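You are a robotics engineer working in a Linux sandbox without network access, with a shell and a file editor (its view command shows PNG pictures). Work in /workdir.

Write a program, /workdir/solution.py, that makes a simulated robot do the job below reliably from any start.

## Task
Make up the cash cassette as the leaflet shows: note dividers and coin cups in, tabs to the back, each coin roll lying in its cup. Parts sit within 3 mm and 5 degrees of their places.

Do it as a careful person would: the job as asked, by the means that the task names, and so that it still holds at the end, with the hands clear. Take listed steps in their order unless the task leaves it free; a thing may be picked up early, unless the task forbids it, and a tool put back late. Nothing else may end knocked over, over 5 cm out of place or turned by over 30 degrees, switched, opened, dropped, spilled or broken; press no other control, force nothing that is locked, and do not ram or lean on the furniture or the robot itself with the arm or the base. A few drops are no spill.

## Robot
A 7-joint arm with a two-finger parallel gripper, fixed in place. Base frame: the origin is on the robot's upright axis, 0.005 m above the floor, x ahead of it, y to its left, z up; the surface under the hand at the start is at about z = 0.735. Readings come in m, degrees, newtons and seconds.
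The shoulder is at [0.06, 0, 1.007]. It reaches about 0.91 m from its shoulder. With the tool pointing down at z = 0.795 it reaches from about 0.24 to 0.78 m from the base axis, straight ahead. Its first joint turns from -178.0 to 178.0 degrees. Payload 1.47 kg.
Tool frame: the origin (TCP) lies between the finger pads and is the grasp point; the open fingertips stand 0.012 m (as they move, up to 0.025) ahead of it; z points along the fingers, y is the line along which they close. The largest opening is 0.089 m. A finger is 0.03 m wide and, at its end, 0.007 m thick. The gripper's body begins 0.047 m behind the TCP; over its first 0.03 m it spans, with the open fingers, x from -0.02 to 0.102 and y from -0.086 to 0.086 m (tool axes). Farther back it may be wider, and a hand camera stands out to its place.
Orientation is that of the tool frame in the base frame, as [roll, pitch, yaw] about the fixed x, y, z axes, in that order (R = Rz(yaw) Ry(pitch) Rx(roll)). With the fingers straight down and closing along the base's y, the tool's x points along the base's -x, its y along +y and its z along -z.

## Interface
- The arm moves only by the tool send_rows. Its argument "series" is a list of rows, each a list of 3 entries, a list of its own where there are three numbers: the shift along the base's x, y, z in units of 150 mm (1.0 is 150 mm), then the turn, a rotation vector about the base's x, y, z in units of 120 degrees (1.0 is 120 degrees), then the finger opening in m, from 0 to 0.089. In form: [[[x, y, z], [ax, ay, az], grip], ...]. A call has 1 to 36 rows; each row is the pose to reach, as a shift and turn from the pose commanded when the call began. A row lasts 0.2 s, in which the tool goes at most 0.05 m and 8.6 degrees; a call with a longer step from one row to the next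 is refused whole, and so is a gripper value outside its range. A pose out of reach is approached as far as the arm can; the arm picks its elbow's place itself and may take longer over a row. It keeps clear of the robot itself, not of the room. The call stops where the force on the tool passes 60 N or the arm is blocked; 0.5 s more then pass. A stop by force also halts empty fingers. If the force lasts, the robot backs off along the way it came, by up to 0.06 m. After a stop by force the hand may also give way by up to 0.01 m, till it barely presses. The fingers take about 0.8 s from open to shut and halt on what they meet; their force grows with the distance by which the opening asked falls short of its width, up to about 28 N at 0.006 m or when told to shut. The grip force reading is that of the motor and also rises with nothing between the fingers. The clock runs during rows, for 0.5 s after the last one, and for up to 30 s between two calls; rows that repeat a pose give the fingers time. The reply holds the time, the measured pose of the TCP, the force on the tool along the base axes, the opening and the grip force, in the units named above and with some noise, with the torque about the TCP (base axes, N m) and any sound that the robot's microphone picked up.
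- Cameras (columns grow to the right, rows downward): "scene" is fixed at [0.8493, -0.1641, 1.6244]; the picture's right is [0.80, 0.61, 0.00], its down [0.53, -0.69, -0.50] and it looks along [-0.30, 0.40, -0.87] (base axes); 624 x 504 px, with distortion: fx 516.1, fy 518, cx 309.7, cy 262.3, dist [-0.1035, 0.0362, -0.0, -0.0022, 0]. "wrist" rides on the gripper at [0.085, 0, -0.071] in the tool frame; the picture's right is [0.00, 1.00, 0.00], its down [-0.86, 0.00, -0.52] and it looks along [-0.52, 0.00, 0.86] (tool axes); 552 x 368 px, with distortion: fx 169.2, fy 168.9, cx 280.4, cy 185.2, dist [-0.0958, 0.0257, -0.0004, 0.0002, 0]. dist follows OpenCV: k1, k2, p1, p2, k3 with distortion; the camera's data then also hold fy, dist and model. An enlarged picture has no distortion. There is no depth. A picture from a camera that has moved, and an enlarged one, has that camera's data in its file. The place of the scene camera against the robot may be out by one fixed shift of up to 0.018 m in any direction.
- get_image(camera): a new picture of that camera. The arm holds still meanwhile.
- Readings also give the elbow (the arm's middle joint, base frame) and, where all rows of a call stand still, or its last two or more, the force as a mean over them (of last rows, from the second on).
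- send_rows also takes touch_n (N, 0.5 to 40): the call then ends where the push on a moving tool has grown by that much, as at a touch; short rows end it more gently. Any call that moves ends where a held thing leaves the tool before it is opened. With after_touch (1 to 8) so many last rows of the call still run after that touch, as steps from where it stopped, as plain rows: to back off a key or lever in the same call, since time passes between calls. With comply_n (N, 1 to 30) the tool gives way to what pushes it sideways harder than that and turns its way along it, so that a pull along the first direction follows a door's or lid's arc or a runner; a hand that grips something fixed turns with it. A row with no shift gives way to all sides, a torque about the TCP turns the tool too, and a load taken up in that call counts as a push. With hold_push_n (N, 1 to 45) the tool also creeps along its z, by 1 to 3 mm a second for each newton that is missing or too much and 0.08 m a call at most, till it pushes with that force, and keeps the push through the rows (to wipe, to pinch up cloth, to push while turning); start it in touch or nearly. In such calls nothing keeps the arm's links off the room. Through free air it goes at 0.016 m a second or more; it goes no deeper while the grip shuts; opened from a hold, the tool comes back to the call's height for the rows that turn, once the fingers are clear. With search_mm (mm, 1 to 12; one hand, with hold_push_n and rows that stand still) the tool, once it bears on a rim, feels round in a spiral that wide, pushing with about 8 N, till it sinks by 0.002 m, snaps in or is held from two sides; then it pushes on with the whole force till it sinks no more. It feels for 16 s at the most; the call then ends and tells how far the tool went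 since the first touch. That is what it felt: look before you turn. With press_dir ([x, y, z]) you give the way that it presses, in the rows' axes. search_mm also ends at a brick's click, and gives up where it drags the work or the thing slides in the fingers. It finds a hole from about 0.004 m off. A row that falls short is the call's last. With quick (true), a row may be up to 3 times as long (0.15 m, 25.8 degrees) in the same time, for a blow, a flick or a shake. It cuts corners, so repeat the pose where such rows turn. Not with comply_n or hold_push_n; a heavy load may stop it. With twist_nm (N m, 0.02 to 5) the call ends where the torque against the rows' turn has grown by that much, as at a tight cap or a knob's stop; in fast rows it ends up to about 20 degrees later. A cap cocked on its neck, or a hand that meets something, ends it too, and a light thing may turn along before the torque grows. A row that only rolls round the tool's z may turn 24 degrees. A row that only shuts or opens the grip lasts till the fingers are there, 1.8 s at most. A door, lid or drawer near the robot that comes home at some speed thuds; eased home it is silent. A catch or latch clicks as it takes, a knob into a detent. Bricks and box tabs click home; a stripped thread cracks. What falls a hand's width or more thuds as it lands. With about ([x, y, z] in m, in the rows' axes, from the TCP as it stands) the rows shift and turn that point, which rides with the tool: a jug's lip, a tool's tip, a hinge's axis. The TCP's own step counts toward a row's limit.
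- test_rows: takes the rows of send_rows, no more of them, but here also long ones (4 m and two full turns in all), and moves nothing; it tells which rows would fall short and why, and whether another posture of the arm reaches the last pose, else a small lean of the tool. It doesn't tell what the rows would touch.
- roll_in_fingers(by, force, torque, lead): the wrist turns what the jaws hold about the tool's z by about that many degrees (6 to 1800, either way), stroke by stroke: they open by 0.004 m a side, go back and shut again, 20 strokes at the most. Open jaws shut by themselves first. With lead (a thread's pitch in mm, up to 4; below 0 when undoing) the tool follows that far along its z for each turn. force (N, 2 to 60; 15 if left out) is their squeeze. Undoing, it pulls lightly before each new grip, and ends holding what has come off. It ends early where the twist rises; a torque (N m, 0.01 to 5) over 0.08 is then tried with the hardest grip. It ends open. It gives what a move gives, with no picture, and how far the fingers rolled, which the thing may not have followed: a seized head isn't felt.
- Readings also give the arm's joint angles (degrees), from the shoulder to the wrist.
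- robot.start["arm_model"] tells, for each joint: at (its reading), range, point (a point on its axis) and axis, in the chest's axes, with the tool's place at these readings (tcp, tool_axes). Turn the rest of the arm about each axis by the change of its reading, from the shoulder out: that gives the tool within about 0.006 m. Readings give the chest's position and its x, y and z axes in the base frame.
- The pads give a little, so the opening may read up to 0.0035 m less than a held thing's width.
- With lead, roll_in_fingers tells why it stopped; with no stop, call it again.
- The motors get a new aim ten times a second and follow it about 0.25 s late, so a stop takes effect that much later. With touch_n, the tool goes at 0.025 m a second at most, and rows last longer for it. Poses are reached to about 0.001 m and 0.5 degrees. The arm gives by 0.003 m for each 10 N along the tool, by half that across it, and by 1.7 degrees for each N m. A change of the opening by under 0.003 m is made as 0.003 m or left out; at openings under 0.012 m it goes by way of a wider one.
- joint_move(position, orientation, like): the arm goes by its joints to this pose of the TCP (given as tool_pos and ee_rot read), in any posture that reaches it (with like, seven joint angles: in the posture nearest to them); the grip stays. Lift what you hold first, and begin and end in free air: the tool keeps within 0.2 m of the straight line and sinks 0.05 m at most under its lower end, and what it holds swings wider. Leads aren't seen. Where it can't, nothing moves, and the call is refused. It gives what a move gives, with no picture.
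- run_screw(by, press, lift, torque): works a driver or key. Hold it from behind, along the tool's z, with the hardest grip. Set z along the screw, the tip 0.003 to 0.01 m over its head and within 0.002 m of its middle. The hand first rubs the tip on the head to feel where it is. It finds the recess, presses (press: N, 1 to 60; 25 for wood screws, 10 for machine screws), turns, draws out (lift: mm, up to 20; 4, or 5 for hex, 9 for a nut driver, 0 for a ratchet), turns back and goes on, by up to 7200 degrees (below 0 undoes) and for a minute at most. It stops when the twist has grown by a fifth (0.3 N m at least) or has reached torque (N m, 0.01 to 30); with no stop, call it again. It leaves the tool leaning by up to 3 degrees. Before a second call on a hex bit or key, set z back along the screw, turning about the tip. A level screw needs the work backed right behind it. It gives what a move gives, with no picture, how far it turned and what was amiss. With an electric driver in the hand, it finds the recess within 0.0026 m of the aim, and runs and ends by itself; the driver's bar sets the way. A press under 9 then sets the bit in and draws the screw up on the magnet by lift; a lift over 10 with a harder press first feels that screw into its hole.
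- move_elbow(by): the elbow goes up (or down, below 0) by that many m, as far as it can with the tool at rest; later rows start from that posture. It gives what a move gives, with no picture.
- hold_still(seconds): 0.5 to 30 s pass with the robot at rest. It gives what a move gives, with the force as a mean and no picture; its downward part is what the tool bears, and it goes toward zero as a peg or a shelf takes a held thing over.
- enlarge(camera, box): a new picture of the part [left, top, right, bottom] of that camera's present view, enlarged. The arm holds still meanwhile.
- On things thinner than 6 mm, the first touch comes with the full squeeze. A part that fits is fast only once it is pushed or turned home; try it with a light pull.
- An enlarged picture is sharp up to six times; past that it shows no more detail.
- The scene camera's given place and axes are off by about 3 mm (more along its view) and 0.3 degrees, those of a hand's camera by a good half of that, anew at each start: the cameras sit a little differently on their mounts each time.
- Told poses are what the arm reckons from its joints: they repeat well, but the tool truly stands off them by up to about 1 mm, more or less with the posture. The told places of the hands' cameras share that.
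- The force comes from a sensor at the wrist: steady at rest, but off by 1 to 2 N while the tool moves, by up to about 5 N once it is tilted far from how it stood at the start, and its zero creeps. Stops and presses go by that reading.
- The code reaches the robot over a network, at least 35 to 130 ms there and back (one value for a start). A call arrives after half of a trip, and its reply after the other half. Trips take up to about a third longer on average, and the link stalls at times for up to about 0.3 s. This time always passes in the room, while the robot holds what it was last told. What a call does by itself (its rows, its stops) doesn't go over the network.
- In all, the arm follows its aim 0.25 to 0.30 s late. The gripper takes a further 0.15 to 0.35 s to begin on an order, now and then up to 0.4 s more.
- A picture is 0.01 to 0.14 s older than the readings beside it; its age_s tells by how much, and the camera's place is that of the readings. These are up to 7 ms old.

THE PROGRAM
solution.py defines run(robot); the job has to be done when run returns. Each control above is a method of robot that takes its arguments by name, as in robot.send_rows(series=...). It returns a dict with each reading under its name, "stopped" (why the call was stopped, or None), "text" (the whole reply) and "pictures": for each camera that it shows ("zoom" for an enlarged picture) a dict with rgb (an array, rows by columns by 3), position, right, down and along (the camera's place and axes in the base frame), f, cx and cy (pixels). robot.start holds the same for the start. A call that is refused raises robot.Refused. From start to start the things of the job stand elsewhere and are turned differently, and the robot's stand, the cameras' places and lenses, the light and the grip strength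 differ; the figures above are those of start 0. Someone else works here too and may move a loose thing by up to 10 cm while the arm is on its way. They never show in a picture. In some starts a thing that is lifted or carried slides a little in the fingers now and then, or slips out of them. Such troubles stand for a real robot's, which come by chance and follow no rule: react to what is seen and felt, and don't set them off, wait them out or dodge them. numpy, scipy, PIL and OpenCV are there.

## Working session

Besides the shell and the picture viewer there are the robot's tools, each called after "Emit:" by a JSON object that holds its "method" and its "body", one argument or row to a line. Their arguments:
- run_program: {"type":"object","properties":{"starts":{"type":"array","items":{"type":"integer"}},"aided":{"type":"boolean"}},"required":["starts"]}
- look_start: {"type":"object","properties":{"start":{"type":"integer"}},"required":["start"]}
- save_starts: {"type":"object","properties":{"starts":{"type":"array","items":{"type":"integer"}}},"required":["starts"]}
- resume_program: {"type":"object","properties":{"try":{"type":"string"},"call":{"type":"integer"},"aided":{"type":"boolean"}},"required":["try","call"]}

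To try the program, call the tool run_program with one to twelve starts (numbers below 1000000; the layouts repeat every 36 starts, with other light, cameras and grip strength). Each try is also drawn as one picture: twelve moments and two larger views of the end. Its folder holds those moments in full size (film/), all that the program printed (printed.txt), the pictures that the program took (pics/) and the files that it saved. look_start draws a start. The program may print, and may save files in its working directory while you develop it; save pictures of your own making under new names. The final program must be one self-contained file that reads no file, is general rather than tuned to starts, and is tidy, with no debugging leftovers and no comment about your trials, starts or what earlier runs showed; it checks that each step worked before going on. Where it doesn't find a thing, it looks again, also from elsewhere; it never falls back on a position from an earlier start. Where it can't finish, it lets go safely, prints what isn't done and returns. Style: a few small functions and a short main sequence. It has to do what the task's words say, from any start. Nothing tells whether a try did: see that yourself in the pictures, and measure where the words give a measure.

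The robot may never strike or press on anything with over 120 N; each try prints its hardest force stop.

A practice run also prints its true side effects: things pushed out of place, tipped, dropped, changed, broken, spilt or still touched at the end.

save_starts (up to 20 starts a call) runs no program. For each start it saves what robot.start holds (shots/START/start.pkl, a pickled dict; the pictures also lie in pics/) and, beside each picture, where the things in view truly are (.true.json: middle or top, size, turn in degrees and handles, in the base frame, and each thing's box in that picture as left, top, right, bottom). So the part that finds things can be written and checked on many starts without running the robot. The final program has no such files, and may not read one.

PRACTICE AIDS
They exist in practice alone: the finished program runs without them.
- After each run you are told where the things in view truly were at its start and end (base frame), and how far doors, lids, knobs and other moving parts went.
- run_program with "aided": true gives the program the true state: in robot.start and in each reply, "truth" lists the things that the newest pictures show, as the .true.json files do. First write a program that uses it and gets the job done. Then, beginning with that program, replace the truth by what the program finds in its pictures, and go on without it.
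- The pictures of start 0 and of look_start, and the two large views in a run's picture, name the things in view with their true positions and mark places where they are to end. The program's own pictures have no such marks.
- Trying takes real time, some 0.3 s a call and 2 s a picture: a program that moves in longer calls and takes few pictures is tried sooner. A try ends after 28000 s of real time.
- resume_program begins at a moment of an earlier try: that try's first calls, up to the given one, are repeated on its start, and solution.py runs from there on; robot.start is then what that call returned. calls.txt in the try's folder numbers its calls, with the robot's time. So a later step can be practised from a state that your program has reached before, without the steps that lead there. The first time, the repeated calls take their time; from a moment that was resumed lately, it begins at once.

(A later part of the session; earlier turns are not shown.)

Emit:
{"method": "run_program", "body": {
  "starts": [127,128,129,130,131,132,133,136,137,138,139,140]
}}

```text
start 127: the program ran to its end; ended at 845 s after 502 calls; force stops 0; side effects: none; picture: runs/027_start127/film.png
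truly, at the start (base frame, m): cash cassette middle [0.609, 0.334, 0.761], turned -49.0 degrees; two euro coin cup middle [0.443, 0.551, 0.757], turned -41.0 degrees; two euro coin roll middle [0.42, 0.214, 0.747], turned -68.0 degrees; one euro coin cup middle [0.664, 0.023, 0.757], turned -41.0 degrees; one euro coin roll middle [0.575, 0.111, 0.746], turned -61.0 degrees; fifty cent coin cup middle [0.855, 0.086, 0.757], turned -53.0 degrees; fifty cent coin roll middle [0.302, 0.342, 0.746], turned -33.0 degrees; twenty cent coin cup middle [0.249, 0.525, 0.757], turned -22.0 degrees; twenty cent coin roll middle [0.481, 0.124, 0.745], turned -58.0 degrees; ten cent coin cup middle [0.386, 0.67, 0.757], turned -31.0 degrees; ten cent coin roll middle [0.602, 0.05, 0.744], turned -57.0 degrees; five cent coin cup middle [0.266, 0.397, 0.757], turned -45.0 degrees; five cent coin roll middle [0.358, 0.256, 0.745], turned -44.0 degrees; two cent coin cup middle [0.789, 0.133, 0.757], turned -65.0 degrees; two cent coin roll middle [0.509, 0.214, 0.743], turned -42.0 degrees; one cent coin cup middle [0.719, -0.03, 0.757], turned -44.0 degrees
truly, at the end (base frame, m): cash cassette middle [0.609, 0.334, 0.761], turned -49.0 degrees; two euro coin cup middle [0.472, 0.442, 0.763], turned -49.0 degrees; two euro coin roll middle [0.473, 0.442, 0.756], turned -49.0 degrees; one euro coin cup middle [0.504, 0.405, 0.763], turned -49.0 degrees; one euro coin roll middle [0.504, 0.405, 0.755], turned -49.0 degrees; fifty cent coin cup middle [0.536, 0.368, 0.763], turned -49.0 degrees; fifty cent coin roll middle [0.535, 0.367, 0.756], turned -49.0 degrees; twenty cent coin cup middle [0.567, 0.331, 0.763], turned -49.0 degrees; twenty cent coin roll middle [0.567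, 0.331, 0.755], turned -50.0 degrees; ten cent coin cup middle [0.599, 0.294, 0.763], turned -50.0 degrees; ten cent coin roll middle [0.598, 0.296, 0.753], turned -50.0 degrees; five cent coin cup middle [0.631, 0.258, 0.763], turned -49.0 degrees; five cent coin roll middle [0.632, 0.256, 0.755], turned -49.0 degrees; two cent coin cup middle [0.662, 0.22, 0.763], turned -49.0 degrees; two cent coin roll middle [0.661, 0.22, 0.753], turned -51.0 degrees; one cent coin cup middle [0.693, 0.183, 0.763], turned -49.0 degrees

start 128: the program ran to its end; ended at 945 s after 544 calls; force stops 0; side effects: none; picture: runs/027_start128/film.png
truly, at the start (base frame, m): cash cassette middle [0.668, 0.23, 0.762], turned -58.0 degrees; two euro coin cup middle [0.589, 0.517, 0.759], turned -66.0 degrees; two euro coin roll middle [0.48, 0.16, 0.748], turned -89.0 degrees; one euro coin cup middle [0.693, -0.061, 0.759], turned -49.0 degrees; one euro coin roll middle [0.531, -0.021, 0.747], turned -72.0 degrees; fifty cent coin cup middle [0.914, -0.039, 0.759], turned -66.0 degrees; fifty cent coin roll middle [0.384, 0.315, 0.747], turned -66.0 degrees; twenty cent coin cup middle [0.32, 0.447, 0.759], turned -39.0 degrees; twenty cent coin roll middle [0.493, 0.03, 0.746], turned -43.0 degrees; ten cent coin cup middle [0.457, 0.577, 0.759], turned -70.0 degrees; ten cent coin roll middle [0.572, -0.07, 0.745], turned -64.0 degrees; five cent coin cup middle [0.383, 0.385, 0.759], turned -61.0 degrees; five cent coin roll middle [0.456, 0.226, 0.746], turned -55.0 degrees; two cent coin cup middle [0.811, 0.002, 0.759], turned -79.0 degrees; two cent coin roll middle [0.577, 0.087, 0.745], turned -55.0 degrees; one cent coin cup middle [0.681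, -0.164, 0.759], turned -54.0 degrees
truly, at the end (base frame, m): cash cassette middle [0.668, 0.23, 0.762], turned -58.0 degrees; two euro coin cup middle [0.549, 0.357, 0.764], turned -58.0 degrees; two euro coin roll middle [0.549, 0.358, 0.758], turned -58.0 degrees; one euro coin cup middle [0.575, 0.316, 0.764], turned -58.0 degrees; one euro coin roll middle [0.575, 0.314, 0.757], turned -58.0 degrees; fifty cent coin cup middle [0.601, 0.275, 0.764], turned -58.0 degrees; fifty cent coin roll middle [0.601, 0.274, 0.757], turned -58.0 degrees; twenty cent coin cup middle [0.626, 0.233, 0.764], turned -58.0 degrees; twenty cent coin roll middle [0.627, 0.233, 0.756], turned -58.0 degrees; ten cent coin cup middle [0.653, 0.192, 0.764], turned -58.0 degrees; ten cent coin roll middle [0.653, 0.192, 0.755], turned -58.0 degrees; five cent coin cup middle [0.679, 0.151, 0.764], turned -58.0 degrees; five cent coin roll middle [0.679, 0.151, 0.755], turned -57.0 degrees; two cent coin cup middle [0.706, 0.109, 0.764], turned -58.0 degrees; two cent coin roll middle [0.705, 0.109, 0.755], turned -58.0 degrees; one cent coin cup middle [0.731, 0.068, 0.764], turned -58.0 degrees

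start 129: the program ran to its end; ended at 966 s after 535 calls; force stops 0; side effects: none; picture: runs/027_start129/film.png
truly, at the start (base frame, m): cash cassette middle [0.594, 0.338, 0.766], turned -44.0 degrees; two euro coin cup middle [0.456, 0.559, 0.762], turned -45.0 degrees; two euro coin roll middle [0.445, 0.238, 0.752], turned -49.0 degrees; one euro coin cup middle [0.708, 0.036, 0.762], turned -50.0 degrees; one euro coin roll middle [0.563, 0.083, 0.751], turned -32.0 degrees; fifty cent coin cup middle [0.848, 0.064, 0.762], turned -48.0 degrees; fifty cent coin roll middle [0.312, 0.34, 0.751], turned -55.0 degrees; twenty cent coin cup middle [0.247, 0.529, 0.762], turned -36.0 degrees; twenty cent coin roll middle [0.496, 0.131, 0.75], turned -53.0 degrees; ten cent coin cup middle [0.396, 0.61, 0.762], turned -38.0 degrees; ten cent coin roll middle [0.593, 0.039, 0.749], turned -46.0 degrees; five cent coin cup middle [0.36, 0.469, 0.762], turned -43.0 degrees; five cent coin roll middle [0.407, 0.27, 0.75], turned -50.0 degrees; two cent coin cup middle [0.845, 0.19, 0.762], turned -43.0 degrees; two cent coin roll middle [0.447, 0.172, 0.748], turned -29.0 degrees; one cent coin cup middle [0.693, -0.071, 0.762], turned -57.0 degrees
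truly, at the end (base frame, m): cash cassette middle [0.594, 0.338, 0.766], turned -44.0 degrees; two euro coin cup middle [0.448, 0.433, 0.768], turned -44.0 degrees; two euro coin roll middle [0.447, 0.432, 0.762], turned -43.0 degrees; one euro coin cup middle [0.484, 0.398, 0.768], turned -44.0 degrees; one euro coin roll middle [0.484, 0.399, 0.76], turned -42.0 degrees; fifty cent coin cup middle [0.518, 0.365, 0.768], turned -44.0 degrees; fifty cent coin roll middle [0.518, 0.365, 0.761], turned -44.0 degrees; twenty cent coin cup middle [0.553, 0.331, 0.768], turned -44.0 degrees; twenty cent coin roll middle [0.553, 0.33, 0.76], turned -44.0 degrees; ten cent coin cup middle [0.589, 0.297, 0.768], turned -44.0 degrees; ten cent coin roll middle [0.589, 0.299, 0.758], turned -44.0 degrees; five cent coin cup middle [0.623, 0.263, 0.768], turned -44.0 degrees; five cent coin roll middle [0.623, 0.262, 0.759], turned -44.0 degrees; two cent coin cup middle [0.659, 0.229, 0.768], turned -44.0 degrees; two cent coin roll middle [0.658, 0.228, 0.758], turned -44.0 degrees; one cent coin cup middle [0.693, 0.196, 0.768], turned -44.0 degrees

start 130: the program ran to its end; ended at 877 s after 513 calls; force stops 0; side effects: none; picture: runs/027_start130/film.png
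truly, at the start (base frame, m): cash cassette middle [0.64, 0.29, 0.775], turned -53.0 degrees; two euro coin cup middle [0.584, 0.559, 0.771], turned -52.0 degrees; two euro coin roll middle [0.451, 0.211, 0.761], turned -36.0 degrees; one euro coin cup middle [0.631, -0.034, 0.771], turned -70.0 degrees; one euro coin roll middle [0.528, 0.051, 0.759], turned -48.0 degrees; fifty cent coin cup middle [0.82, 0.023, 0.771], turned -51.0 degrees; fifty cent coin roll middle [0.374, 0.37, 0.76], turned -46.0 degrees; twenty cent coin cup middle [0.258, 0.507, 0.771], turned -42.0 degrees; twenty cent coin roll middle [0.547, 0.143, 0.759], turned -61.0 degrees; ten cent coin cup middle [0.44, 0.533, 0.771], turned -23.0 degrees; ten cent coin roll middle [0.594, 0.035, 0.758], turned -70.0 degrees; five cent coin cup middle [0.324, 0.424, 0.771], turned -71.0 degrees; five cent coin roll middle [0.419, 0.263, 0.758], turned -38.0 degrees; two cent coin cup middle [0.794, 0.089, 0.771], turned -52.0 degrees; two cent coin roll middle [0.444, 0.138, 0.757], turned -44.0 degrees; one cent coin cup middle [0.726, -0.062, 0.771], turned -56.0 degrees
truly, at the end (base frame, m): cash cassette middle [0.641, 0.29, 0.775], turned -53.0 degrees; two euro coin cup middle [0.508, 0.411, 0.777], turned -54.0 degrees; two euro coin roll middle [0.506, 0.411, 0.771], turned -54.0 degrees; one euro coin cup middle [0.539, 0.37, 0.777], turned -53.0 degrees; one euro coin roll middle [0.537, 0.371, 0.77], turned -54.0 degrees; fifty cent coin cup middle [0.568, 0.331, 0.777], turned -53.0 degrees; fifty cent coin roll middle [0.567, 0.331, 0.77], turned -53.0 degrees; twenty cent coin cup middle [0.598, 0.29, 0.777], turned -53.0 degrees; twenty cent coin roll middle [0.598, 0.289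, 0.769], turned -54.0 degrees; ten cent coin cup middle [0.628, 0.25, 0.777], turned -53.0 degrees; ten cent coin roll middle [0.627, 0.25, 0.767], turned -53.0 degrees; five cent coin cup middle [0.658, 0.21, 0.777], turned -53.0 degrees; five cent coin roll middle [0.657, 0.211, 0.769], turned -54.0 degrees; two cent coin cup middle [0.688, 0.17, 0.777], turned -53.0 degrees; two cent coin roll middle [0.689, 0.169, 0.767], turned -54.0 degrees; one cent coin cup middle [0.718, 0.129, 0.777], turned -53.0 degrees

start 131: the program ran to its end; ended at 867 s after 513 calls; force stops 0; side effects: none; picture: runs/027_start131/film.png
truly, at the start (base frame, m): cash cassette middle [0.49, 0.42, 0.776], turned -35.0 degrees; two euro coin cup middle [0.317, 0.605, 0.772], turned -37.0 degrees; two euro coin roll middle [0.358, 0.274, 0.762], turned -43.0 degrees; one euro coin cup middle [0.66, 0.137, 0.772], turned -39.0 degrees; one euro coin roll middle [0.51, 0.144, 0.76], turned -29.0 degrees; fifty cent coin cup middle [0.844, 0.279, 0.772], turned -20.0 degrees; fifty cent coin roll middle [0.233, 0.395, 0.761], turned -44.0 degrees; twenty cent coin cup middle [0.165, 0.553, 0.772], turned -47.0 degrees; twenty cent coin roll middle [0.485, 0.212, 0.76], turned -37.0 degrees; ten cent coin cup middle [0.229, 0.66, 0.772], turned -45.0 degrees; ten cent coin roll middle [0.554, 0.111, 0.759], turned -44.0 degrees; five cent coin cup middle [0.24, 0.512, 0.772], turned -34.0 degrees; five cent coin roll middle [0.307, 0.311, 0.759], turned -35.0 degrees; two cent coin cup middle [0.742, 0.286, 0.772], turned -34.0 degrees; two cent coin roll middle [0.432, 0.253, 0.758], turned -34.0 degrees; one cent coin cup middle [0.705, 0.066, 0.772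], turned -39.0 degrees
truly, at the end (base frame, m): cash cassette middle [0.49, 0.42, 0.776], turned -35.0 degrees; two euro coin cup middle [0.331, 0.49, 0.778], turned -35.0 degrees; two euro coin roll middle [0.331, 0.491, 0.771], turned -35.0 degrees; one euro coin cup middle [0.371, 0.462, 0.778], turned -35.0 degrees; one euro coin roll middle [0.37, 0.463, 0.77], turned -36.0 degrees; fifty cent coin cup middle [0.411, 0.434, 0.778], turned -35.0 degrees; fifty cent coin roll middle [0.411, 0.435, 0.77], turned -35.0 degrees; twenty cent coin cup middle [0.451, 0.407, 0.778], turned -35.0 degrees; twenty cent coin roll middle [0.453, 0.406, 0.769], turned -35.0 degrees; ten cent coin cup middle [0.491, 0.379, 0.778], turned -34.0 degrees; ten cent coin roll middle [0.491, 0.38, 0.768], turned -33.0 degrees; five cent coin cup middle [0.531, 0.351, 0.778], turned -35.0 degrees; five cent coin roll middle [0.531, 0.35, 0.769], turned -35.0 degrees; two cent coin cup middle [0.571, 0.323, 0.778], turned -35.0 degrees; two cent coin roll middle [0.572, 0.324, 0.768], turned -36.0 degrees; one cent coin cup middle [0.612, 0.295, 0.778], turned -35.0 degrees

start 132: the program ran to its end; ended at 816 s after 488 calls; force stops 0; side effects: none; picture: runs/027_start132/film.png
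truly, at the start (base frame, m): cash cassette middle [0.534, 0.425, 0.758], turned -38.0 degrees; two euro coin cup middle [0.344, 0.637, 0.755], turned -10.0 degrees; two euro coin roll middle [0.361, 0.282, 0.744], turned -42.0 degrees; one euro coin cup middle [0.609, 0.097, 0.755], turned -35.0 degrees; one euro coin roll middle [0.512, 0.196, 0.743], turned -28.0 degrees; fifty cent coin cup middle [0.848, 0.268, 0.755], turned -30.0 degrees; fifty cent coin roll middle [0.219, 0.391, 0.743], turned -33.0 degrees; twenty cent coin cup middle [0.125, 0.526, 0.755], turned -18.0 degrees; twenty cent coin roll middle [0.444, 0.207, 0.742], turned -63.0 degrees; ten cent coin cup middle [0.26, 0.726, 0.755], turned -54.0 degrees; ten cent coin roll middle [0.546, 0.107, 0.741], turned -38.0 degrees; five cent coin cup middle [0.276, 0.517, 0.755], turned -51.0 degrees; five cent coin roll middle [0.317, 0.325, 0.742], turned -50.0 degrees; two cent coin cup middle [0.698, 0.236, 0.755], turned -37.0 degrees; two cent coin roll middle [0.419, 0.283, 0.741], turned -45.0 degrees; one cent coin cup middle [0.689, 0.082, 0.755], turned -45.0 degrees
truly, at the end (base frame, m): cash cassette middle [0.534, 0.425, 0.758], turned -38.0 degrees; two euro coin cup middle [0.375, 0.505, 0.76], turned -38.0 degrees; two euro coin roll middle [0.375, 0.504, 0.754], turned -37.0 degrees; one euro coin cup middle [0.415, 0.474, 0.76], turned -38.0 degrees; one euro coin roll middle [0.413, 0.474, 0.753], turned -39.0 degrees; fifty cent coin cup middle [0.454, 0.444, 0.76], turned -38.0 degrees; fifty cent coin roll middle [0.454, 0.444, 0.753], turned -38.0 degrees; twenty cent coin cup middle [0.493, 0.414, 0.76], turned -37.0 degrees; twenty cent coin roll middle [0.494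, 0.412, 0.752], turned -38.0 degrees; ten cent coin cup middle [0.532, 0.383, 0.76], turned -37.0 degrees; ten cent coin roll middle [0.532, 0.383, 0.751], turned -37.0 degrees; five cent coin cup middle [0.572, 0.353, 0.76], turned -37.0 degrees; five cent coin roll middle [0.571, 0.352, 0.752], turned -38.0 degrees; two cent coin cup middle [0.61, 0.323, 0.76], turned -38.0 degrees; two cent coin roll middle [0.61, 0.323, 0.751], turned -38.0 degrees; one cent coin cup middle [0.65, 0.292, 0.76], turned -38.0 degrees

start 133: the program ran to its end; ended at 941 s after 535 calls; force stops 0; side effects: none; picture: runs/027_start133/film.png
truly, at the start (base frame, m): cash cassette middle [0.448, 0.479, 0.76], turned -29.0 degrees; two euro coin cup middle [0.272, 0.669, 0.756], turned -29.0 degrees; two euro coin roll middle [0.315, 0.307, 0.746], turned -43.0 degrees; one euro coin cup middle [0.626, 0.235, 0.756], turned -44.0 degrees; one euro coin roll middle [0.484, 0.243, 0.745], turned -49.0 degrees; fifty cent coin cup middle [0.808, 0.385, 0.756], turned -31.0 degrees; fifty cent coin roll middle [0.191, 0.433, 0.745], turned -30.0 degrees; twenty cent coin cup middle [0.11, 0.577, 0.756], turned -43.0 degrees; twenty cent coin roll middle [0.431, 0.271, 0.744], turned -26.0 degrees; ten cent coin cup middle [0.216, 0.754, 0.756], turned -19.0 degrees; ten cent coin roll middle [0.526, 0.207, 0.743], turned -16.0 degrees; five cent coin cup middle [0.179, 0.549, 0.756], turned -31.0 degrees; five cent coin roll middle [0.29, 0.368, 0.744], turned -38.0 degrees; two cent coin cup middle [0.692, 0.379, 0.756], turned -29.0 degrees; two cent coin roll middle [0.352, 0.277, 0.743], turned -27.0 degrees; one cent coin cup middle [0.716,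 0.231, 0.756], turned -25.0 degrees
truly, at the end (base frame, m): cash cassette middle [0.448, 0.479, 0.76], turned -29.0 degrees; two euro coin cup middle [0.28, 0.533, 0.762], turned -29.0 degrees; two euro coin roll middle [0.279, 0.533, 0.756], turned -29.0 degrees; one euro coin cup middle [0.323, 0.509, 0.762], turned -28.0 degrees; one euro coin roll middle [0.322, 0.509, 0.755], turned -28.0 degrees; fifty cent coin cup middle [0.367, 0.485, 0.762], turned -29.0 degrees; fifty cent coin roll middle [0.365, 0.485, 0.755], turned -29.0 degrees; twenty cent coin cup middle [0.41, 0.461, 0.762], turned -29.0 degrees; twenty cent coin roll middle [0.409, 0.461, 0.754], turned -29.0 degrees; ten cent coin cup middle [0.453, 0.437, 0.762], turned -28.0 degrees; ten cent coin roll middle [0.452, 0.438, 0.753], turned -29.0 degrees; five cent coin cup middle [0.496, 0.414, 0.762], turned -29.0 degrees; five cent coin roll middle [0.497, 0.414, 0.753], turned -28.0 degrees; two cent coin cup middle [0.54, 0.39, 0.762], turned -29.0 degrees; two cent coin roll middle [0.54, 0.389, 0.753], turned -29.0 degrees; one cent coin cup middle [0.583, 0.366, 0.762], turned -29.0 degrees

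start 136: the program ran to its end; ended at 728 s after 458 calls; force stops 0; side effects: none; picture: runs/027_start136/film.png
truly, at the start (base frame, m): cash cassette middle [0.565, 0.393, 0.775], turned -42.0 degrees; two euro coin cup middle [0.388, 0.613, 0.771], turned -48.0 degrees; two euro coin roll middle [0.399, 0.276, 0.759], turned -33.0 degrees; one euro coin cup middle [0.654, 0.095, 0.771], turned -47.0 degrees; one euro coin roll middle [0.505, 0.14, 0.758], turned -43.0 degrees; fifty cent coin cup middle [0.832, 0.164, 0.771], turned -43.0 degrees; fifty cent coin roll middle [0.285, 0.383, 0.758], turned -36.0 degrees; twenty cent coin cup middle [0.167, 0.498, 0.771], turned -50.0 degrees; twenty cent coin roll middle [0.484, 0.2, 0.757], turned -41.0 degrees; ten cent coin cup middle [0.331, 0.683, 0.771], turned -35.0 degrees; ten cent coin roll middle [0.561, 0.113, 0.756], turned -49.0 degrees; five cent coin cup middle [0.234, 0.458, 0.771], turned -47.0 degrees; five cent coin roll middle [0.361, 0.317, 0.757], turned -37.0 degrees; two cent coin cup middle [0.798, 0.236, 0.771], turned -50.0 degrees; two cent coin roll middle [0.435, 0.222, 0.755], turned -51.0 degrees; one cent coin cup middle [0.732, 0.053, 0.771], turned -48.0 degrees
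truly, at the end (base frame, m): cash cassette middle [0.565, 0.393, 0.775], turned -42.0 degrees; two euro coin cup middle [0.399, 0.494, 0.777], turned -42.0 degrees; two euro coin roll middle [0.399, 0.493, 0.77], turned -42.0 degrees; one euro coin cup middle [0.44, 0.457, 0.777], turned -42.0 degrees; one euro coin roll middle [0.438, 0.456, 0.768], turned -44.0 degrees; fifty cent coin cup middle [0.479, 0.42, 0.777], turned -42.0 degrees; fifty cent coin roll middle [0.479, 0.42, 0.769], turned -42.0 degrees; twenty cent coin cup middle [0.52, 0.384, 0.777], turned -42.0 degrees; twenty cent coin roll middle [0.519, 0.384, 0.768], turned -43.0 degrees; ten cent coin cup middle [0.56, 0.347, 0.777], turned -42.0 degrees; ten cent coin roll middle [0.56, 0.347, 0.766], turned -41.0 degrees; five cent coin cup middle [0.6, 0.311, 0.777], turned -42.0 degrees; five cent coin roll middle [0.599, 0.31, 0.767], turned -42.0 degrees; two cent coin cup middle [0.64, 0.274, 0.777], turned -42.0 degrees; two cent coin roll middle [0.638, 0.274, 0.766], turned -42.0 degrees; one cent coin cup middle [0.68, 0.238, 0.777], turned -42.0 degrees

start 137: the program ran to its end; ended at 876 s after 508 calls; force stops 0; side effects: none; picture: runs/027_start137/film.png
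truly, at the start (base frame, m): cash cassette middle [0.483, 0.488, 0.765], turned -32.0 degrees; two euro coin cup middle [0.256, 0.648, 0.76], turned -32.0 degrees; two euro coin roll middle [0.363, 0.333, 0.749], turned -20.0 degrees; one euro coin cup middle [0.649, 0.244, 0.76], turned -33.0 degrees; one euro coin roll middle [0.521, 0.275, 0.748], turned -19.0 degrees; fifty cent coin cup middle [0.798, 0.336, 0.76], turned -36.0 degrees; fifty cent coin roll middle [0.212, 0.404, 0.748], turned -30.0 degrees; twenty cent coin cup middle [0.093, 0.519, 0.76], turned -25.0 degrees; twenty cent coin roll middle [0.463, 0.295, 0.747], turned -28.0 degrees; ten cent coin cup middle [0.181, 0.725, 0.76], turned -37.0 degrees; ten cent coin roll middle [0.543, 0.212, 0.746], turned -30.0 degrees; five cent coin cup middle [0.17, 0.46, 0.76], turned -25.0 degrees; five cent coin roll middle [0.3, 0.37, 0.747], turned -25.0 degrees; two cent coin cup middle [0.742, 0.392, 0.76], turned -39.0 degrees; two cent coin roll middle [0.418, 0.312, 0.745], turned -35.0 degrees; one cent coin cup middle [0.706, 0.17, 0.76], turned -28.0 degrees
truly, at the end (base frame, m): cash cassette middle [0.483, 0.488, 0.765], turned -32.0 degrees; two euro coin cup middle [0.306, 0.557, 0.767], turned -32.0 degrees; two euro coin roll middle [0.305, 0.558, 0.759], turned -33.0 degrees; one euro coin cup middle [0.351, 0.528, 0.767], turned -32.0 degrees; one euro coin roll middle [0.351, 0.53, 0.758], turned -32.0 degrees; fifty cent coin cup middle [0.396, 0.5, 0.767], turned -32.0 degrees; fifty cent coin roll middle [0.396, 0.499, 0.759], turned -32.0 degrees; twenty cent coin cup middle [0.442, 0.471, 0.767], turned -32.0 degrees; twenty cent coin roll middle [0.44, 0.47, 0.758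], turned -32.0 degrees; ten cent coin cup middle [0.486, 0.443, 0.767], turned -32.0 degrees; ten cent coin roll middle [0.486, 0.442, 0.757], turned -32.0 degrees; five cent coin cup middle [0.531, 0.415, 0.767], turned -32.0 degrees; five cent coin roll middle [0.532, 0.414, 0.758], turned -32.0 degrees; two cent coin cup middle [0.577, 0.386, 0.767], turned -32.0 degrees; two cent coin roll middle [0.575, 0.387, 0.756], turned -31.0 degrees; one cent coin cup middle [0.622, 0.358, 0.767], turned -32.0 degrees

start 138: the program ran to its end; ended at 940 s after 557 calls; force stops 0; side effects: none; picture: runs/027_start138/film.png
truly, at the start (base frame, m): cash cassette middle [0.599, 0.312, 0.763], turned -46.0 degrees; two euro coin cup middle [0.477, 0.561, 0.759], turned -65.0 degrees; two euro coin roll middle [0.416, 0.206, 0.749], turned -44.0 degrees; one euro coin cup middle [0.617, -0.023, 0.759], turned -41.0 degrees; one euro coin roll middle [0.527, 0.074, 0.748], turned -43.0 degrees; fifty cent coin cup middle [0.854, 0.085, 0.759], turned -53.0 degrees; fifty cent coin roll middle [0.313, 0.344, 0.748], turned -67.0 degrees; twenty cent coin cup middle [0.259, 0.485, 0.759], turned -66.0 degrees; twenty cent coin roll middle [0.521, 0.153, 0.747], turned -48.0 degrees; ten cent coin cup middle [0.384, 0.598, 0.759], turned -61.0 degrees; ten cent coin roll middle [0.565, 0.036, 0.746], turned -55.0 degrees; five cent coin cup middle [0.375, 0.467, 0.759], turned -32.0 degrees; five cent coin roll middle [0.393, 0.274, 0.747], turned -57.0 degrees; two cent coin cup middle [0.813, 0.147, 0.759], turned -58.0 degrees; two cent coin roll middle [0.473, 0.187, 0.746], turned -54.0 degrees; one cent coin cup middle [0.76, -0.017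, 0.759], turned -50.0 degrees
truly, at the end (base frame, m): cash cassette middle [0.599, 0.312, 0.763], turned -46.0 degrees; two euro coin cup middle [0.458, 0.412, 0.765], turned -46.0 degrees; two euro coin roll middle [0.458, 0.412, 0.758], turned -47.0 degrees; one euro coin cup middle [0.49, 0.377, 0.765], turned -46.0 degrees; one euro coin roll middle [0.49, 0.378, 0.757], turned -46.0 degrees; fifty cent coin cup middle [0.524, 0.342, 0.765], turned -46.0 degrees; fifty cent coin roll middle [0.524, 0.342, 0.758], turned -46.0 degrees; twenty cent coin cup middle [0.558, 0.307, 0.765], turned -46.0 degrees; twenty cent coin roll middle [0.558, 0.307, 0.757], turned -46.0 degrees; ten cent coin cup middle [0.591, 0.271, 0.765], turned -46.0 degrees; ten cent coin roll middle [0.591, 0.271, 0.756], turned -46.0 degrees; five cent coin cup middle [0.625, 0.235, 0.765], turned -46.0 degrees; five cent coin roll middle [0.626, 0.236, 0.757], turned -46.0 degrees; two cent coin cup middle [0.658, 0.201, 0.765], turned -46.0 degrees; two cent coin roll middle [0.658, 0.201, 0.756], turned -47.0 degrees; one cent coin cup middle [0.692, 0.165, 0.765], turned -46.0 degrees

start 139: the program ran to its end; ended at 824 s after 504 calls; force stops 0; side effects: none; picture: runs/027_start139/film.png
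truly, at the start (base frame, m): cash cassette middle [0.507, 0.465, 0.771], turned -40.0 degrees; two euro coin cup middle [0.34, 0.657, 0.768], turned -44.0 degrees; two euro coin roll middle [0.358, 0.275, 0.757], turned -11.0 degrees; one euro coin cup middle [0.673, 0.198, 0.768], turned -46.0 degrees; one euro coin roll middle [0.551, 0.25, 0.756], turned -37.0 degrees; fifty cent coin cup middle [0.833, 0.256, 0.768], turned -34.0 degrees; fifty cent coin roll middle [0.235, 0.366, 0.757], turned -35.0 degrees; twenty cent coin cup middle [0.119, 0.495, 0.768], turned -22.0 degrees; twenty cent coin roll middle [0.476, 0.255, 0.756], turned -34.0 degrees; ten cent coin cup middle [0.266, 0.741, 0.768], turned -28.0 degrees; ten cent coin roll middle [0.507, 0.168, 0.755], turned -60.0 degrees; five cent coin cup middle [0.205, 0.479, 0.768], turned -25.0 degrees; five cent coin roll middle [0.305, 0.303, 0.755], turned -33.0 degrees; two cent coin cup middle [0.775, 0.311, 0.768], turned -43.0 degrees; two cent coin roll middle [0.417, 0.256, 0.754], turned -34.0 degrees; one cent coin cup middle [0.728, 0.102, 0.768], turned -41.0 degrees
truly, at the end (base frame, m): cash cassette middle [0.507, 0.465, 0.771], turned -40.0 degrees; two euro coin cup middle [0.358, 0.547, 0.773], turned -40.0 degrees; two euro coin roll middle [0.356, 0.548, 0.767], turned -39.0 degrees; one euro coin cup middle [0.394, 0.517, 0.773], turned -40.0 degrees; one euro coin roll middle [0.395, 0.516, 0.766], turned -40.0 degrees; fifty cent coin cup middle [0.431, 0.486, 0.773], turned -40.0 degrees; fifty cent coin roll middle [0.43, 0.486, 0.766], turned -40.0 degrees; twenty cent coin cup middle [0.467, 0.455, 0.773], turned -40.0 degrees; twenty cent coin roll middle [0.468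, 0.456, 0.766], turned -40.0 degrees; ten cent coin cup middle [0.504, 0.425, 0.773], turned -40.0 degrees; ten cent coin roll middle [0.504, 0.425, 0.764], turned -40.0 degrees; five cent coin cup middle [0.54, 0.395, 0.773], turned -40.0 degrees; five cent coin roll middle [0.54, 0.395, 0.765], turned -40.0 degrees; two cent coin cup middle [0.576, 0.364, 0.773], turned -40.0 degrees; two cent coin roll middle [0.577, 0.364, 0.764], turned -40.0 degrees; one cent coin cup middle [0.613, 0.333, 0.773], turned -40.0 degrees

start 140: the program ran to its end; ended at 897 s after 529 calls; force stops 0; side effects: none; picture: runs/027_start140/film.png
truly, at the start (base frame, m): cash cassette middle [0.47, 0.526, 0.775], turned -31.0 degrees; two euro coin cup middle [0.246, 0.682, 0.771], turned -35.0 degrees; two euro coin roll middle [0.364, 0.392, 0.759], turned -29.0 degrees; one euro coin cup middle [0.637, 0.29, 0.771], turned -36.0 degrees; one euro coin roll middle [0.485, 0.294, 0.758], turned -5.0 degrees; fifty cent coin cup middle [0.8, 0.363, 0.771], turned -30.0 degrees; fifty cent coin roll middle [0.201, 0.466, 0.759], turned -30.0 degrees; twenty cent coin cup middle [0.076, 0.578, 0.771], turned -42.0 degrees; twenty cent coin roll middle [0.435, 0.321, 0.758], turned -23.0 degrees; ten cent coin cup middle [0.184, 0.777, 0.771], turned 1.0 degrees; ten cent coin roll middle [0.548, 0.277, 0.756], turned -15.0 degrees; five cent coin cup middle [0.18, 0.572, 0.771], turned -32.0 degrees; five cent coin roll middle [0.278, 0.381, 0.757], turned -15.0 degrees; two cent coin cup middle [0.761, 0.448, 0.771], turned -26.0 degrees; two cent coin roll middle [0.392, 0.337, 0.756], turned -29.0 degrees; one cent coin cup middle [0.705,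 0.264, 0.771], turned -27.0 degrees
truly, at the end (base frame, m): cash cassette middle [0.469, 0.526, 0.775], turned -31.0 degrees; two euro coin cup middle [0.293, 0.59, 0.777], turned -31.0 degrees; two euro coin roll middle [0.293, 0.59, 0.77], turned -34.0 degrees; one euro coin cup middle [0.338, 0.562, 0.777], turned -31.0 degrees; one euro coin roll middle [0.337, 0.561, 0.769], turned -30.0 degrees; fifty cent coin cup middle [0.383, 0.536, 0.777], turned -31.0 degrees; fifty cent coin roll middle [0.383, 0.536, 0.769], turned -32.0 degrees; twenty cent coin cup middle [0.429, 0.508, 0.777], turned -31.0 degrees; twenty cent coin roll middle [0.428, 0.509, 0.768], turned -31.0 degrees; ten cent coin cup middle [0.473, 0.481, 0.777], turned -31.0 degrees; ten cent coin roll middle [0.473, 0.483, 0.767], turned 148.0 degrees; five cent coin cup middle [0.518, 0.454, 0.777], turned -31.0 degrees; five cent coin roll middle [0.519, 0.454, 0.767], turned -32.0 degrees; two cent coin cup middle [0.563, 0.427, 0.777], turned -31.0 degrees; two cent coin roll middle [0.562, 0.426, 0.767], turned -32.0 degrees; one cent coin cup middle [0.608, 0.4, 0.777], turned -31.0 degrees
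```

```bash
cd /workdir && python3 sm.py 027 && cmp main.py main_v8.py; wc main.py; ls
```

```text
##### 027_start127
  The cassette is made up.
  END cpu 77 clock 844.9
##### 027_start128
  2 euro roll | [-4. -0.3]; T305; [4. -0.3]; T313; [-2.5 0.5]; T321; [0.3 0.2]
  The cassette is made up.
  END cpu 80 clock 944.5
##### 027_start129
  2 euro roll | p91 unsure note cassette 0.64/1.00; [0.2 -1.7]
  50 cent roll | p101 unsure note cassette 0.61/1.00; [0.3 0.2]
  20 cent roll | p106 unsure note cassette 0.60/1.00; [-0. -1.3]
  10 cent roll | p111 unsure note cassette 0.62/1.00; [1. -3.4]; T445; [-0. 1.4]
  5 cent roll | p117 unsure note cassette 0.63/1.00; [0.2 -1.3]
  The cassette is made up.
  END cpu 128 clock 966.4
##### 027_start130
  1 euro cup | p34 hover 0.29/0.40 [ 0.4 -0.9 0. 0. 0. 1.1]; p34 hover 0.51/0.41 [-2.4 -1.2 0. 0. 0. 1.1]; T121; MET
  The cassette is made up.
  END cpu 75 clock 877.4
##### 027_start131
  note divider 2 | T57; T58; SHORT 16.9; T62; T63; SHORT 34.1; T67; SHORT 16.4
  1 euro cup | p37 held 0.87/0.98 [ 0.1 0.1 -3.2 0.4 -0. -0.3]; p37 held 0.86/0.98 [ 0. 0.2 -3.3 0.6 -0. -0.3]
  1 euro roll | [#330]SLIP; STOP; [-1.5 -0.2]
  The cassette is made up.
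  END cpu 71 clock 866.6
##### 027_start132
  The cassette is made up.
  END cpu 70 clock 815.5
##### 027_start133
  10 cent cup | p53 held 0.83/0.95 [ 0. -0.9 -1.4 -2.8 -0. -0. ]
  5 cent cup | p59 held 0.87/0.96 [ 0. -0.3 -3.2 -0.1 0. -0.1]; p59 held 0.88/0.96 [ 0. -0.1 -3.4 0.2 0. -0.1]
  2 cent cup | p64 hover 0.07/-0.07 [-0.4 0.2 -0. 0. 0. -0.1]; p64 hover 0.14/-0.10 [ 1.5 -9. -0. -0. -0. 0.5]; MOVED; [#259]SLIP; STOP; p73 held 0.90/0.94 [ 0. -1.4 -3.8 -0.6 -0.1 -0. ]
  The cassette is made up.
  END cpu 74 clock 940.6
##### 027_start136
  The cassette is made up.
  END cpu 70 clock 728.0
##### 027_start137
  1 euro roll | [4.5 -2.3]; T324; [-2.2 0.9]; T332; [-2. 1.4]; T341; [1.8 -2.3]; T349; [-1. 1.2]
  The cassette is made up.
  END cpu 78 clock 875.8
##### 027_start138
  note divider 2 | T57; T58; SHORT 46.6; T62; T63; SHORT 21.0
  note divider 3 | T90; T91; SHORT 44.3; T95; T96
  1 cent cup | p74 held 0.47/0.97 [ 0.1 0.2 -0.2 -0.2 -0.1 -0.1]; p74 held 0.88/0.93 [ 0.1 -0.6 -4.1 0.7 -0.1 -0.2]
  50 cent roll | [#377]SLIP; STOP; [-2. -0.]
  50 cent roll | [-2. -0.]; T526; [-2.8 0.5]; T534; [2.3 -0.3]; T542; [0.2 0.5]
  The cassette is made up.
  END cpu 79 clock 940.0
##### 027_start139
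  20 cent cup | p46 hover 0.03/0.00 [ 0. -0.2 0. -0. 0. 0.5]; p46 hover 0.05/0.00 [12.4 -4.5 0.1 0. -0. -0.6]; MOVED
  The cassette is made up.
  END cpu 78 clock 823.9
##### 027_start140
  note divider 1 | T34; T35; SHORT 9.0; T39; T40; SHORT 29.7; T45; SHORT 9.3
  20 cent cup | [#191]SLIP; STOP
  2 cent cup | p72 held 0.88/0.98 [ 0. -0.9 3.3 -0.7 -0. -0.1]; p72 held 0.88/0.98 [ 0. -0.9 3.4 -0.7 0. -0.1]; p72 unsure note cassette 0.62/1.00; T278
  1 euro roll | p88 hover 0.00/0.00 [-0.3 -0.4 0. -0. 0. 0.9]; p88 hover 0.01/0.00 [-1.2 -2. 0.1 0. 0.2 6.6]; MOVED; p94 lost note cassette 0.49/1.00; [-0.3 -1.7]
  20 cent roll | p105 unsure note cassette 0.56/1.00; [-4.2 0.3]; T420; [-1. -0.2]
  1 cent roll | p127 hover 0.73/0.81 [ 0.3 4.5 0. -0. 0. -0.1]; [0.5 -0.7]
  The cassette is made up.
  END cpu 84 clock 896.7
 1372  8405 66670 main.py
build.sh
col.py
dev.py
e1.py
ed.py
explib.py
fit2.py
fit3.py
fit4.py
fit5.py
fitcas.py
harness.py
kin.py
lg.py
main.py
main_v0.py
main_v1.py
main_v2.py
main_v3.py
main_v4.py
main_v5.py
main_v6.py
main_v7.py
main_v8.py
mkstate.py
mont.py
pics
pl.py
runs
shapefit.py
shots
slide.py
sm.py
solution.py
start0
state.py
t1.py
t10.py
t11.py
t12.py
t13.py
t14.py
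t15.py
t16.py
t17.py
t18.py
t19.py
t2.py
t20.py
t21.py
t22.py
t23.py
t24.py
t25.py
t26.py
t27.py
t28.py
t29.py
t3.py
t30.py
t31.py
t32.py
t33.py
t34.py
t35.py
t4.py
t5.py
t6.py
t7.py
t8.py
t9.py
touch.py
tum.py
v
x1.py
x2.py
x3.py
x4.py
x5.py
x6.py
```

```bash
cd /workdir && ls runs | tail -15 && ls runs/027_start127 runs/027_start127/film && cat mont.py && cat lg.py && cat sm.py
```

```text
026_start76
026_start77
026_start78
027_start127
027_start128
027_start129
027_start130
027_start131
027_start132
027_start133
027_start136
027_start137
027_start138
027_start139
027_start140
runs/027_start127:
calls.txt
film
film.png
log.pkl
pics
printed.txt
solution.py

runs/027_start127/film:
00_0s.png
01_54s.png
02_94s.png
03_126s.png
04_158s.png
05_197s.png
06_275s.png
07_342s.png
08_429s.png
09_533s.png
10_731s.png
11_845s.png
import sys
from PIL import Image
def mont(files,out,cols=3,scale=1):
    ims=[Image.open(f).convert('RGB') if isinstance(f,str) else Image.fromarray(f) for f in files]
    if scale!=1: ims=[i.resize((int(i.width*scale),int(i.height*scale)),Image.LANCZOS) for i in ims]
    w=max(i.width for i in ims);h=max(i.height for i in ims)
    rows=(len(ims)+cols-1)//cols
    W=Image.new('RGB',(w*min(cols,len(ims)),h*rows))
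    for k,i in enumerate(ims): W.paste(i,((k%cols)*w,(k//cols)*h))
    W.save(out)
if __name__=='__main__':
    mont(sys.argv[4:],sys.argv[1],int(sys.argv[2]),float(sys.argv[3]))
from main import *
import main,pickle,glob,sys,time
from mont import mont
np.set_printoptions(precision=1,suppress=True,linewidth=220)
def rel(a,b):
    d=inv(a)@b;return np.r_[d[:3,3],Rotation.from_matrix(d[:3,:3]).as_rotvec(degrees=True)]
def draw(v,items,k=2):
    im=cv2.resize(np.clip(v.rgb*1.3,0,255).astype(np.uint8),None,fx=k,fy=k,interpolation=cv2.INTER_CUBIC)
    items=[(s,q) for s,q in items if q is not None]
    for sh,pose in items:
        P,_=sh.edges(apply(inv(pose),v.eye));P=apply(pose,P);P=P[v.shows(P,[s.solid.at(q) for s,q in items if q is not pose])]
        for x,y in (v.project(P)+.5)*k-.5: im[int(round(y)),int(round(x))]=(255,0,255)
    return im
class Run:
    def __init__(s,name):
        s.dir=sorted(glob.glob(f'runs/*{name}'))[-1];s.d=pickle.load(open(s.dir+'/log.pkl','rb'));s.L=s.d['log']
        s.light=Light();vars(s.light).update(s.d['light'])
    def view(s,i):
        e=s.L[i];p=dict(e['pic']);p['rgb']=cv2.imdecode(p['png'],1)
        return View(p,camera_pose(p)@e['corr'],hand_solid(round(e['width'])).at(e['pose'],.5),s.light)
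    def desk(s,i,when='before'):
        d=Desk.__new__(Desk);d.scale,d.table,d.middle=s.d['scale'],s.d['table'],s.d['middle']
        d.cassette=Thing('cassette','black',cassette_shape(d.scale),30*d.scale);d.dividers,d.cups,d.rolls=make_parts(d.scale);d.parts=d.dividers+d.cups+d.rolls;d.cup_of=dict(zip(d.rolls,d.cups))
        st=s.L[i].get(when) or s.d['end'];d.held=None
        for t in [d.cassette]+d.parts:
            t.pose,t.found=st[t.name]
        d.cup_places=s.d.get('cup_places',[]);f=next(e for e in s.L if e['before'])['before'];d.slots=s.d.get('slots') or [f[p.name][0] for p in d.dividers];d.leaflet=d.middle@shift(y=100*d.scale)@turn(x=-18)
        d.by={t.name:t for t in [d.cassette]+d.parts}
        d.fixed=[Solid(*x) for x in s.d.get('fixed',[])];d.fixed,d.rack=d.fixed[:2],d.fixed[2:];return d
    def show(s,idx,cols=3,k=1,over=True,out='v/a.png'):
        ims=[]
        for i in idx:
            d=s.desk(i,'after');m=s.L[i].get('match');im=draw(s.view(i),[(t.shape,t.pose) for t in d.others(None)]+([(d.by[m[0]].shape,m[2])] if m and not d.by[m[0]].found else []) if over else [],k)
            cv2.putText(im,f"{i} #{s.L[i]['call']}",(3,14),0,.5,(255,255,0));ims.append(im)
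        mont(ims,out,cols)
    def truth(s,i,word):
        return [(t['name'],t['centre'],t['yaw'],t['tilt'],t['foot_top_z']) for t in s.L[i]['truth'] if word in t['name']]
if __name__=='__main__':
    Run(sys.argv[1]).show([int(a) for a in sys.argv[2].split(',')],*[eval(a) for a in sys.argv[3:]])
import sys,glob,re
for f in sorted(glob.glob(f'runs/{sys.argv[1]}*/printed.txt')):
    print('#####',f[5:-12]);part='~';ev=[];pic=0
    for l in open(f):
        l=l.strip()
        if l=='EXPERIMENT': break
        if l.startswith('=='): part=l[3:].rsplit(' ',1)[0].strip();ev=[]
        elif ' PIC ' in l: pic=l.split()[2]
        elif l.startswith('TEXT'): ev.append(f'[{call}]'+('SLIP' if 'left the tool' in l else re.sub(r'.*\(row \d+: ','',l)[:34]))
        elif l.startswith('#'):
            call=l.split()[0]
            if 'stopped' in l and 'left the' not in l: ev.append(f'[{call}]'+('touch' if 'as was asked' in l else l[l.index('stopped'):][:50]));ev[-1]=re.sub(r'\[#(\d+)\]touch',r'T\1',ev[-1])
        elif 'LOST' in l or 'UNSURE' in l and not re.search(r' 0\.(7|6[5-9])',l[:l.index('/')]): ev.append(f'p{pic} '+('lost ' if 'LOST' in l else 'unsure ')+l[:l.index('[')-1].replace(part,'it'))
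        elif l.startswith(('held','hover')):
            v=[float(x) for x in re.findall(r'-?\d+\.\d*',l)]
            if v[0]<.6 and not(l.startswith('held') and 'cup' not in part) or max(map(abs,v[2:]))>2.5: ev.append(f'p{pic} '+re.sub(' +',' ',l))
        elif l.startswith('PLAN'):
            a,u,b,w,t=[[float(x) for x in re.findall(r'-?\d+\.?\d*(?:e[-+]\d+)?',g)] for g in re.findall(r'\[(.*?)\]',l)[:5]]
            if u[2]<.95 or w[2]<.5 or abs(b[0])>200 or abs(b[1])>80: ev.append('p%s(%.0f,%.0f,%.0f n%.2f)>%s%.0f/%.0f c%.0f'%(pic,*a,abs(u[0]),'F' if w[0] else 'S' if w[1] else 'U',*t,float(l.split()[-1])))
        elif l.startswith('INCUP'): ev.append(re.sub(' +',' ',l[len(part)+7:]).replace('True ','').replace('[ ','[').replace(' true ','t'))
        elif l.startswith('RESULT'):
            if any(not re.match(r'\[[-\d. ]*\]t|T\d|SHORT [0-5]\.',e) for e in ev) or len(ev)>5 or 'True' not in l: print(' ',part if 'True' in l else re.sub(' +',' ',l[7:]),'|','; '.join(ev).replace('tNone','')[:int(sys.argv[2]) if len(sys.argv)>2 else 400])
            ev=[]
        elif part and l.startswith(part+':'): ev.append(l[len(part)+2:][:26].upper().replace('THE ARM WAS STOPPED ON ITS','STOP').replace('IT IS NOT BETWEEN THE FING','MISSED').replace('THE FINGERS MET SOMETHING ','MET').replace('IT HAS BEEN ',''))
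        elif l.startswith(('CRASH','Not done','END','FINAL','The cassette')) or l.startswith('DESK') and '[]' not in l: print(' ',l[:150],*ev);ev=[]
```

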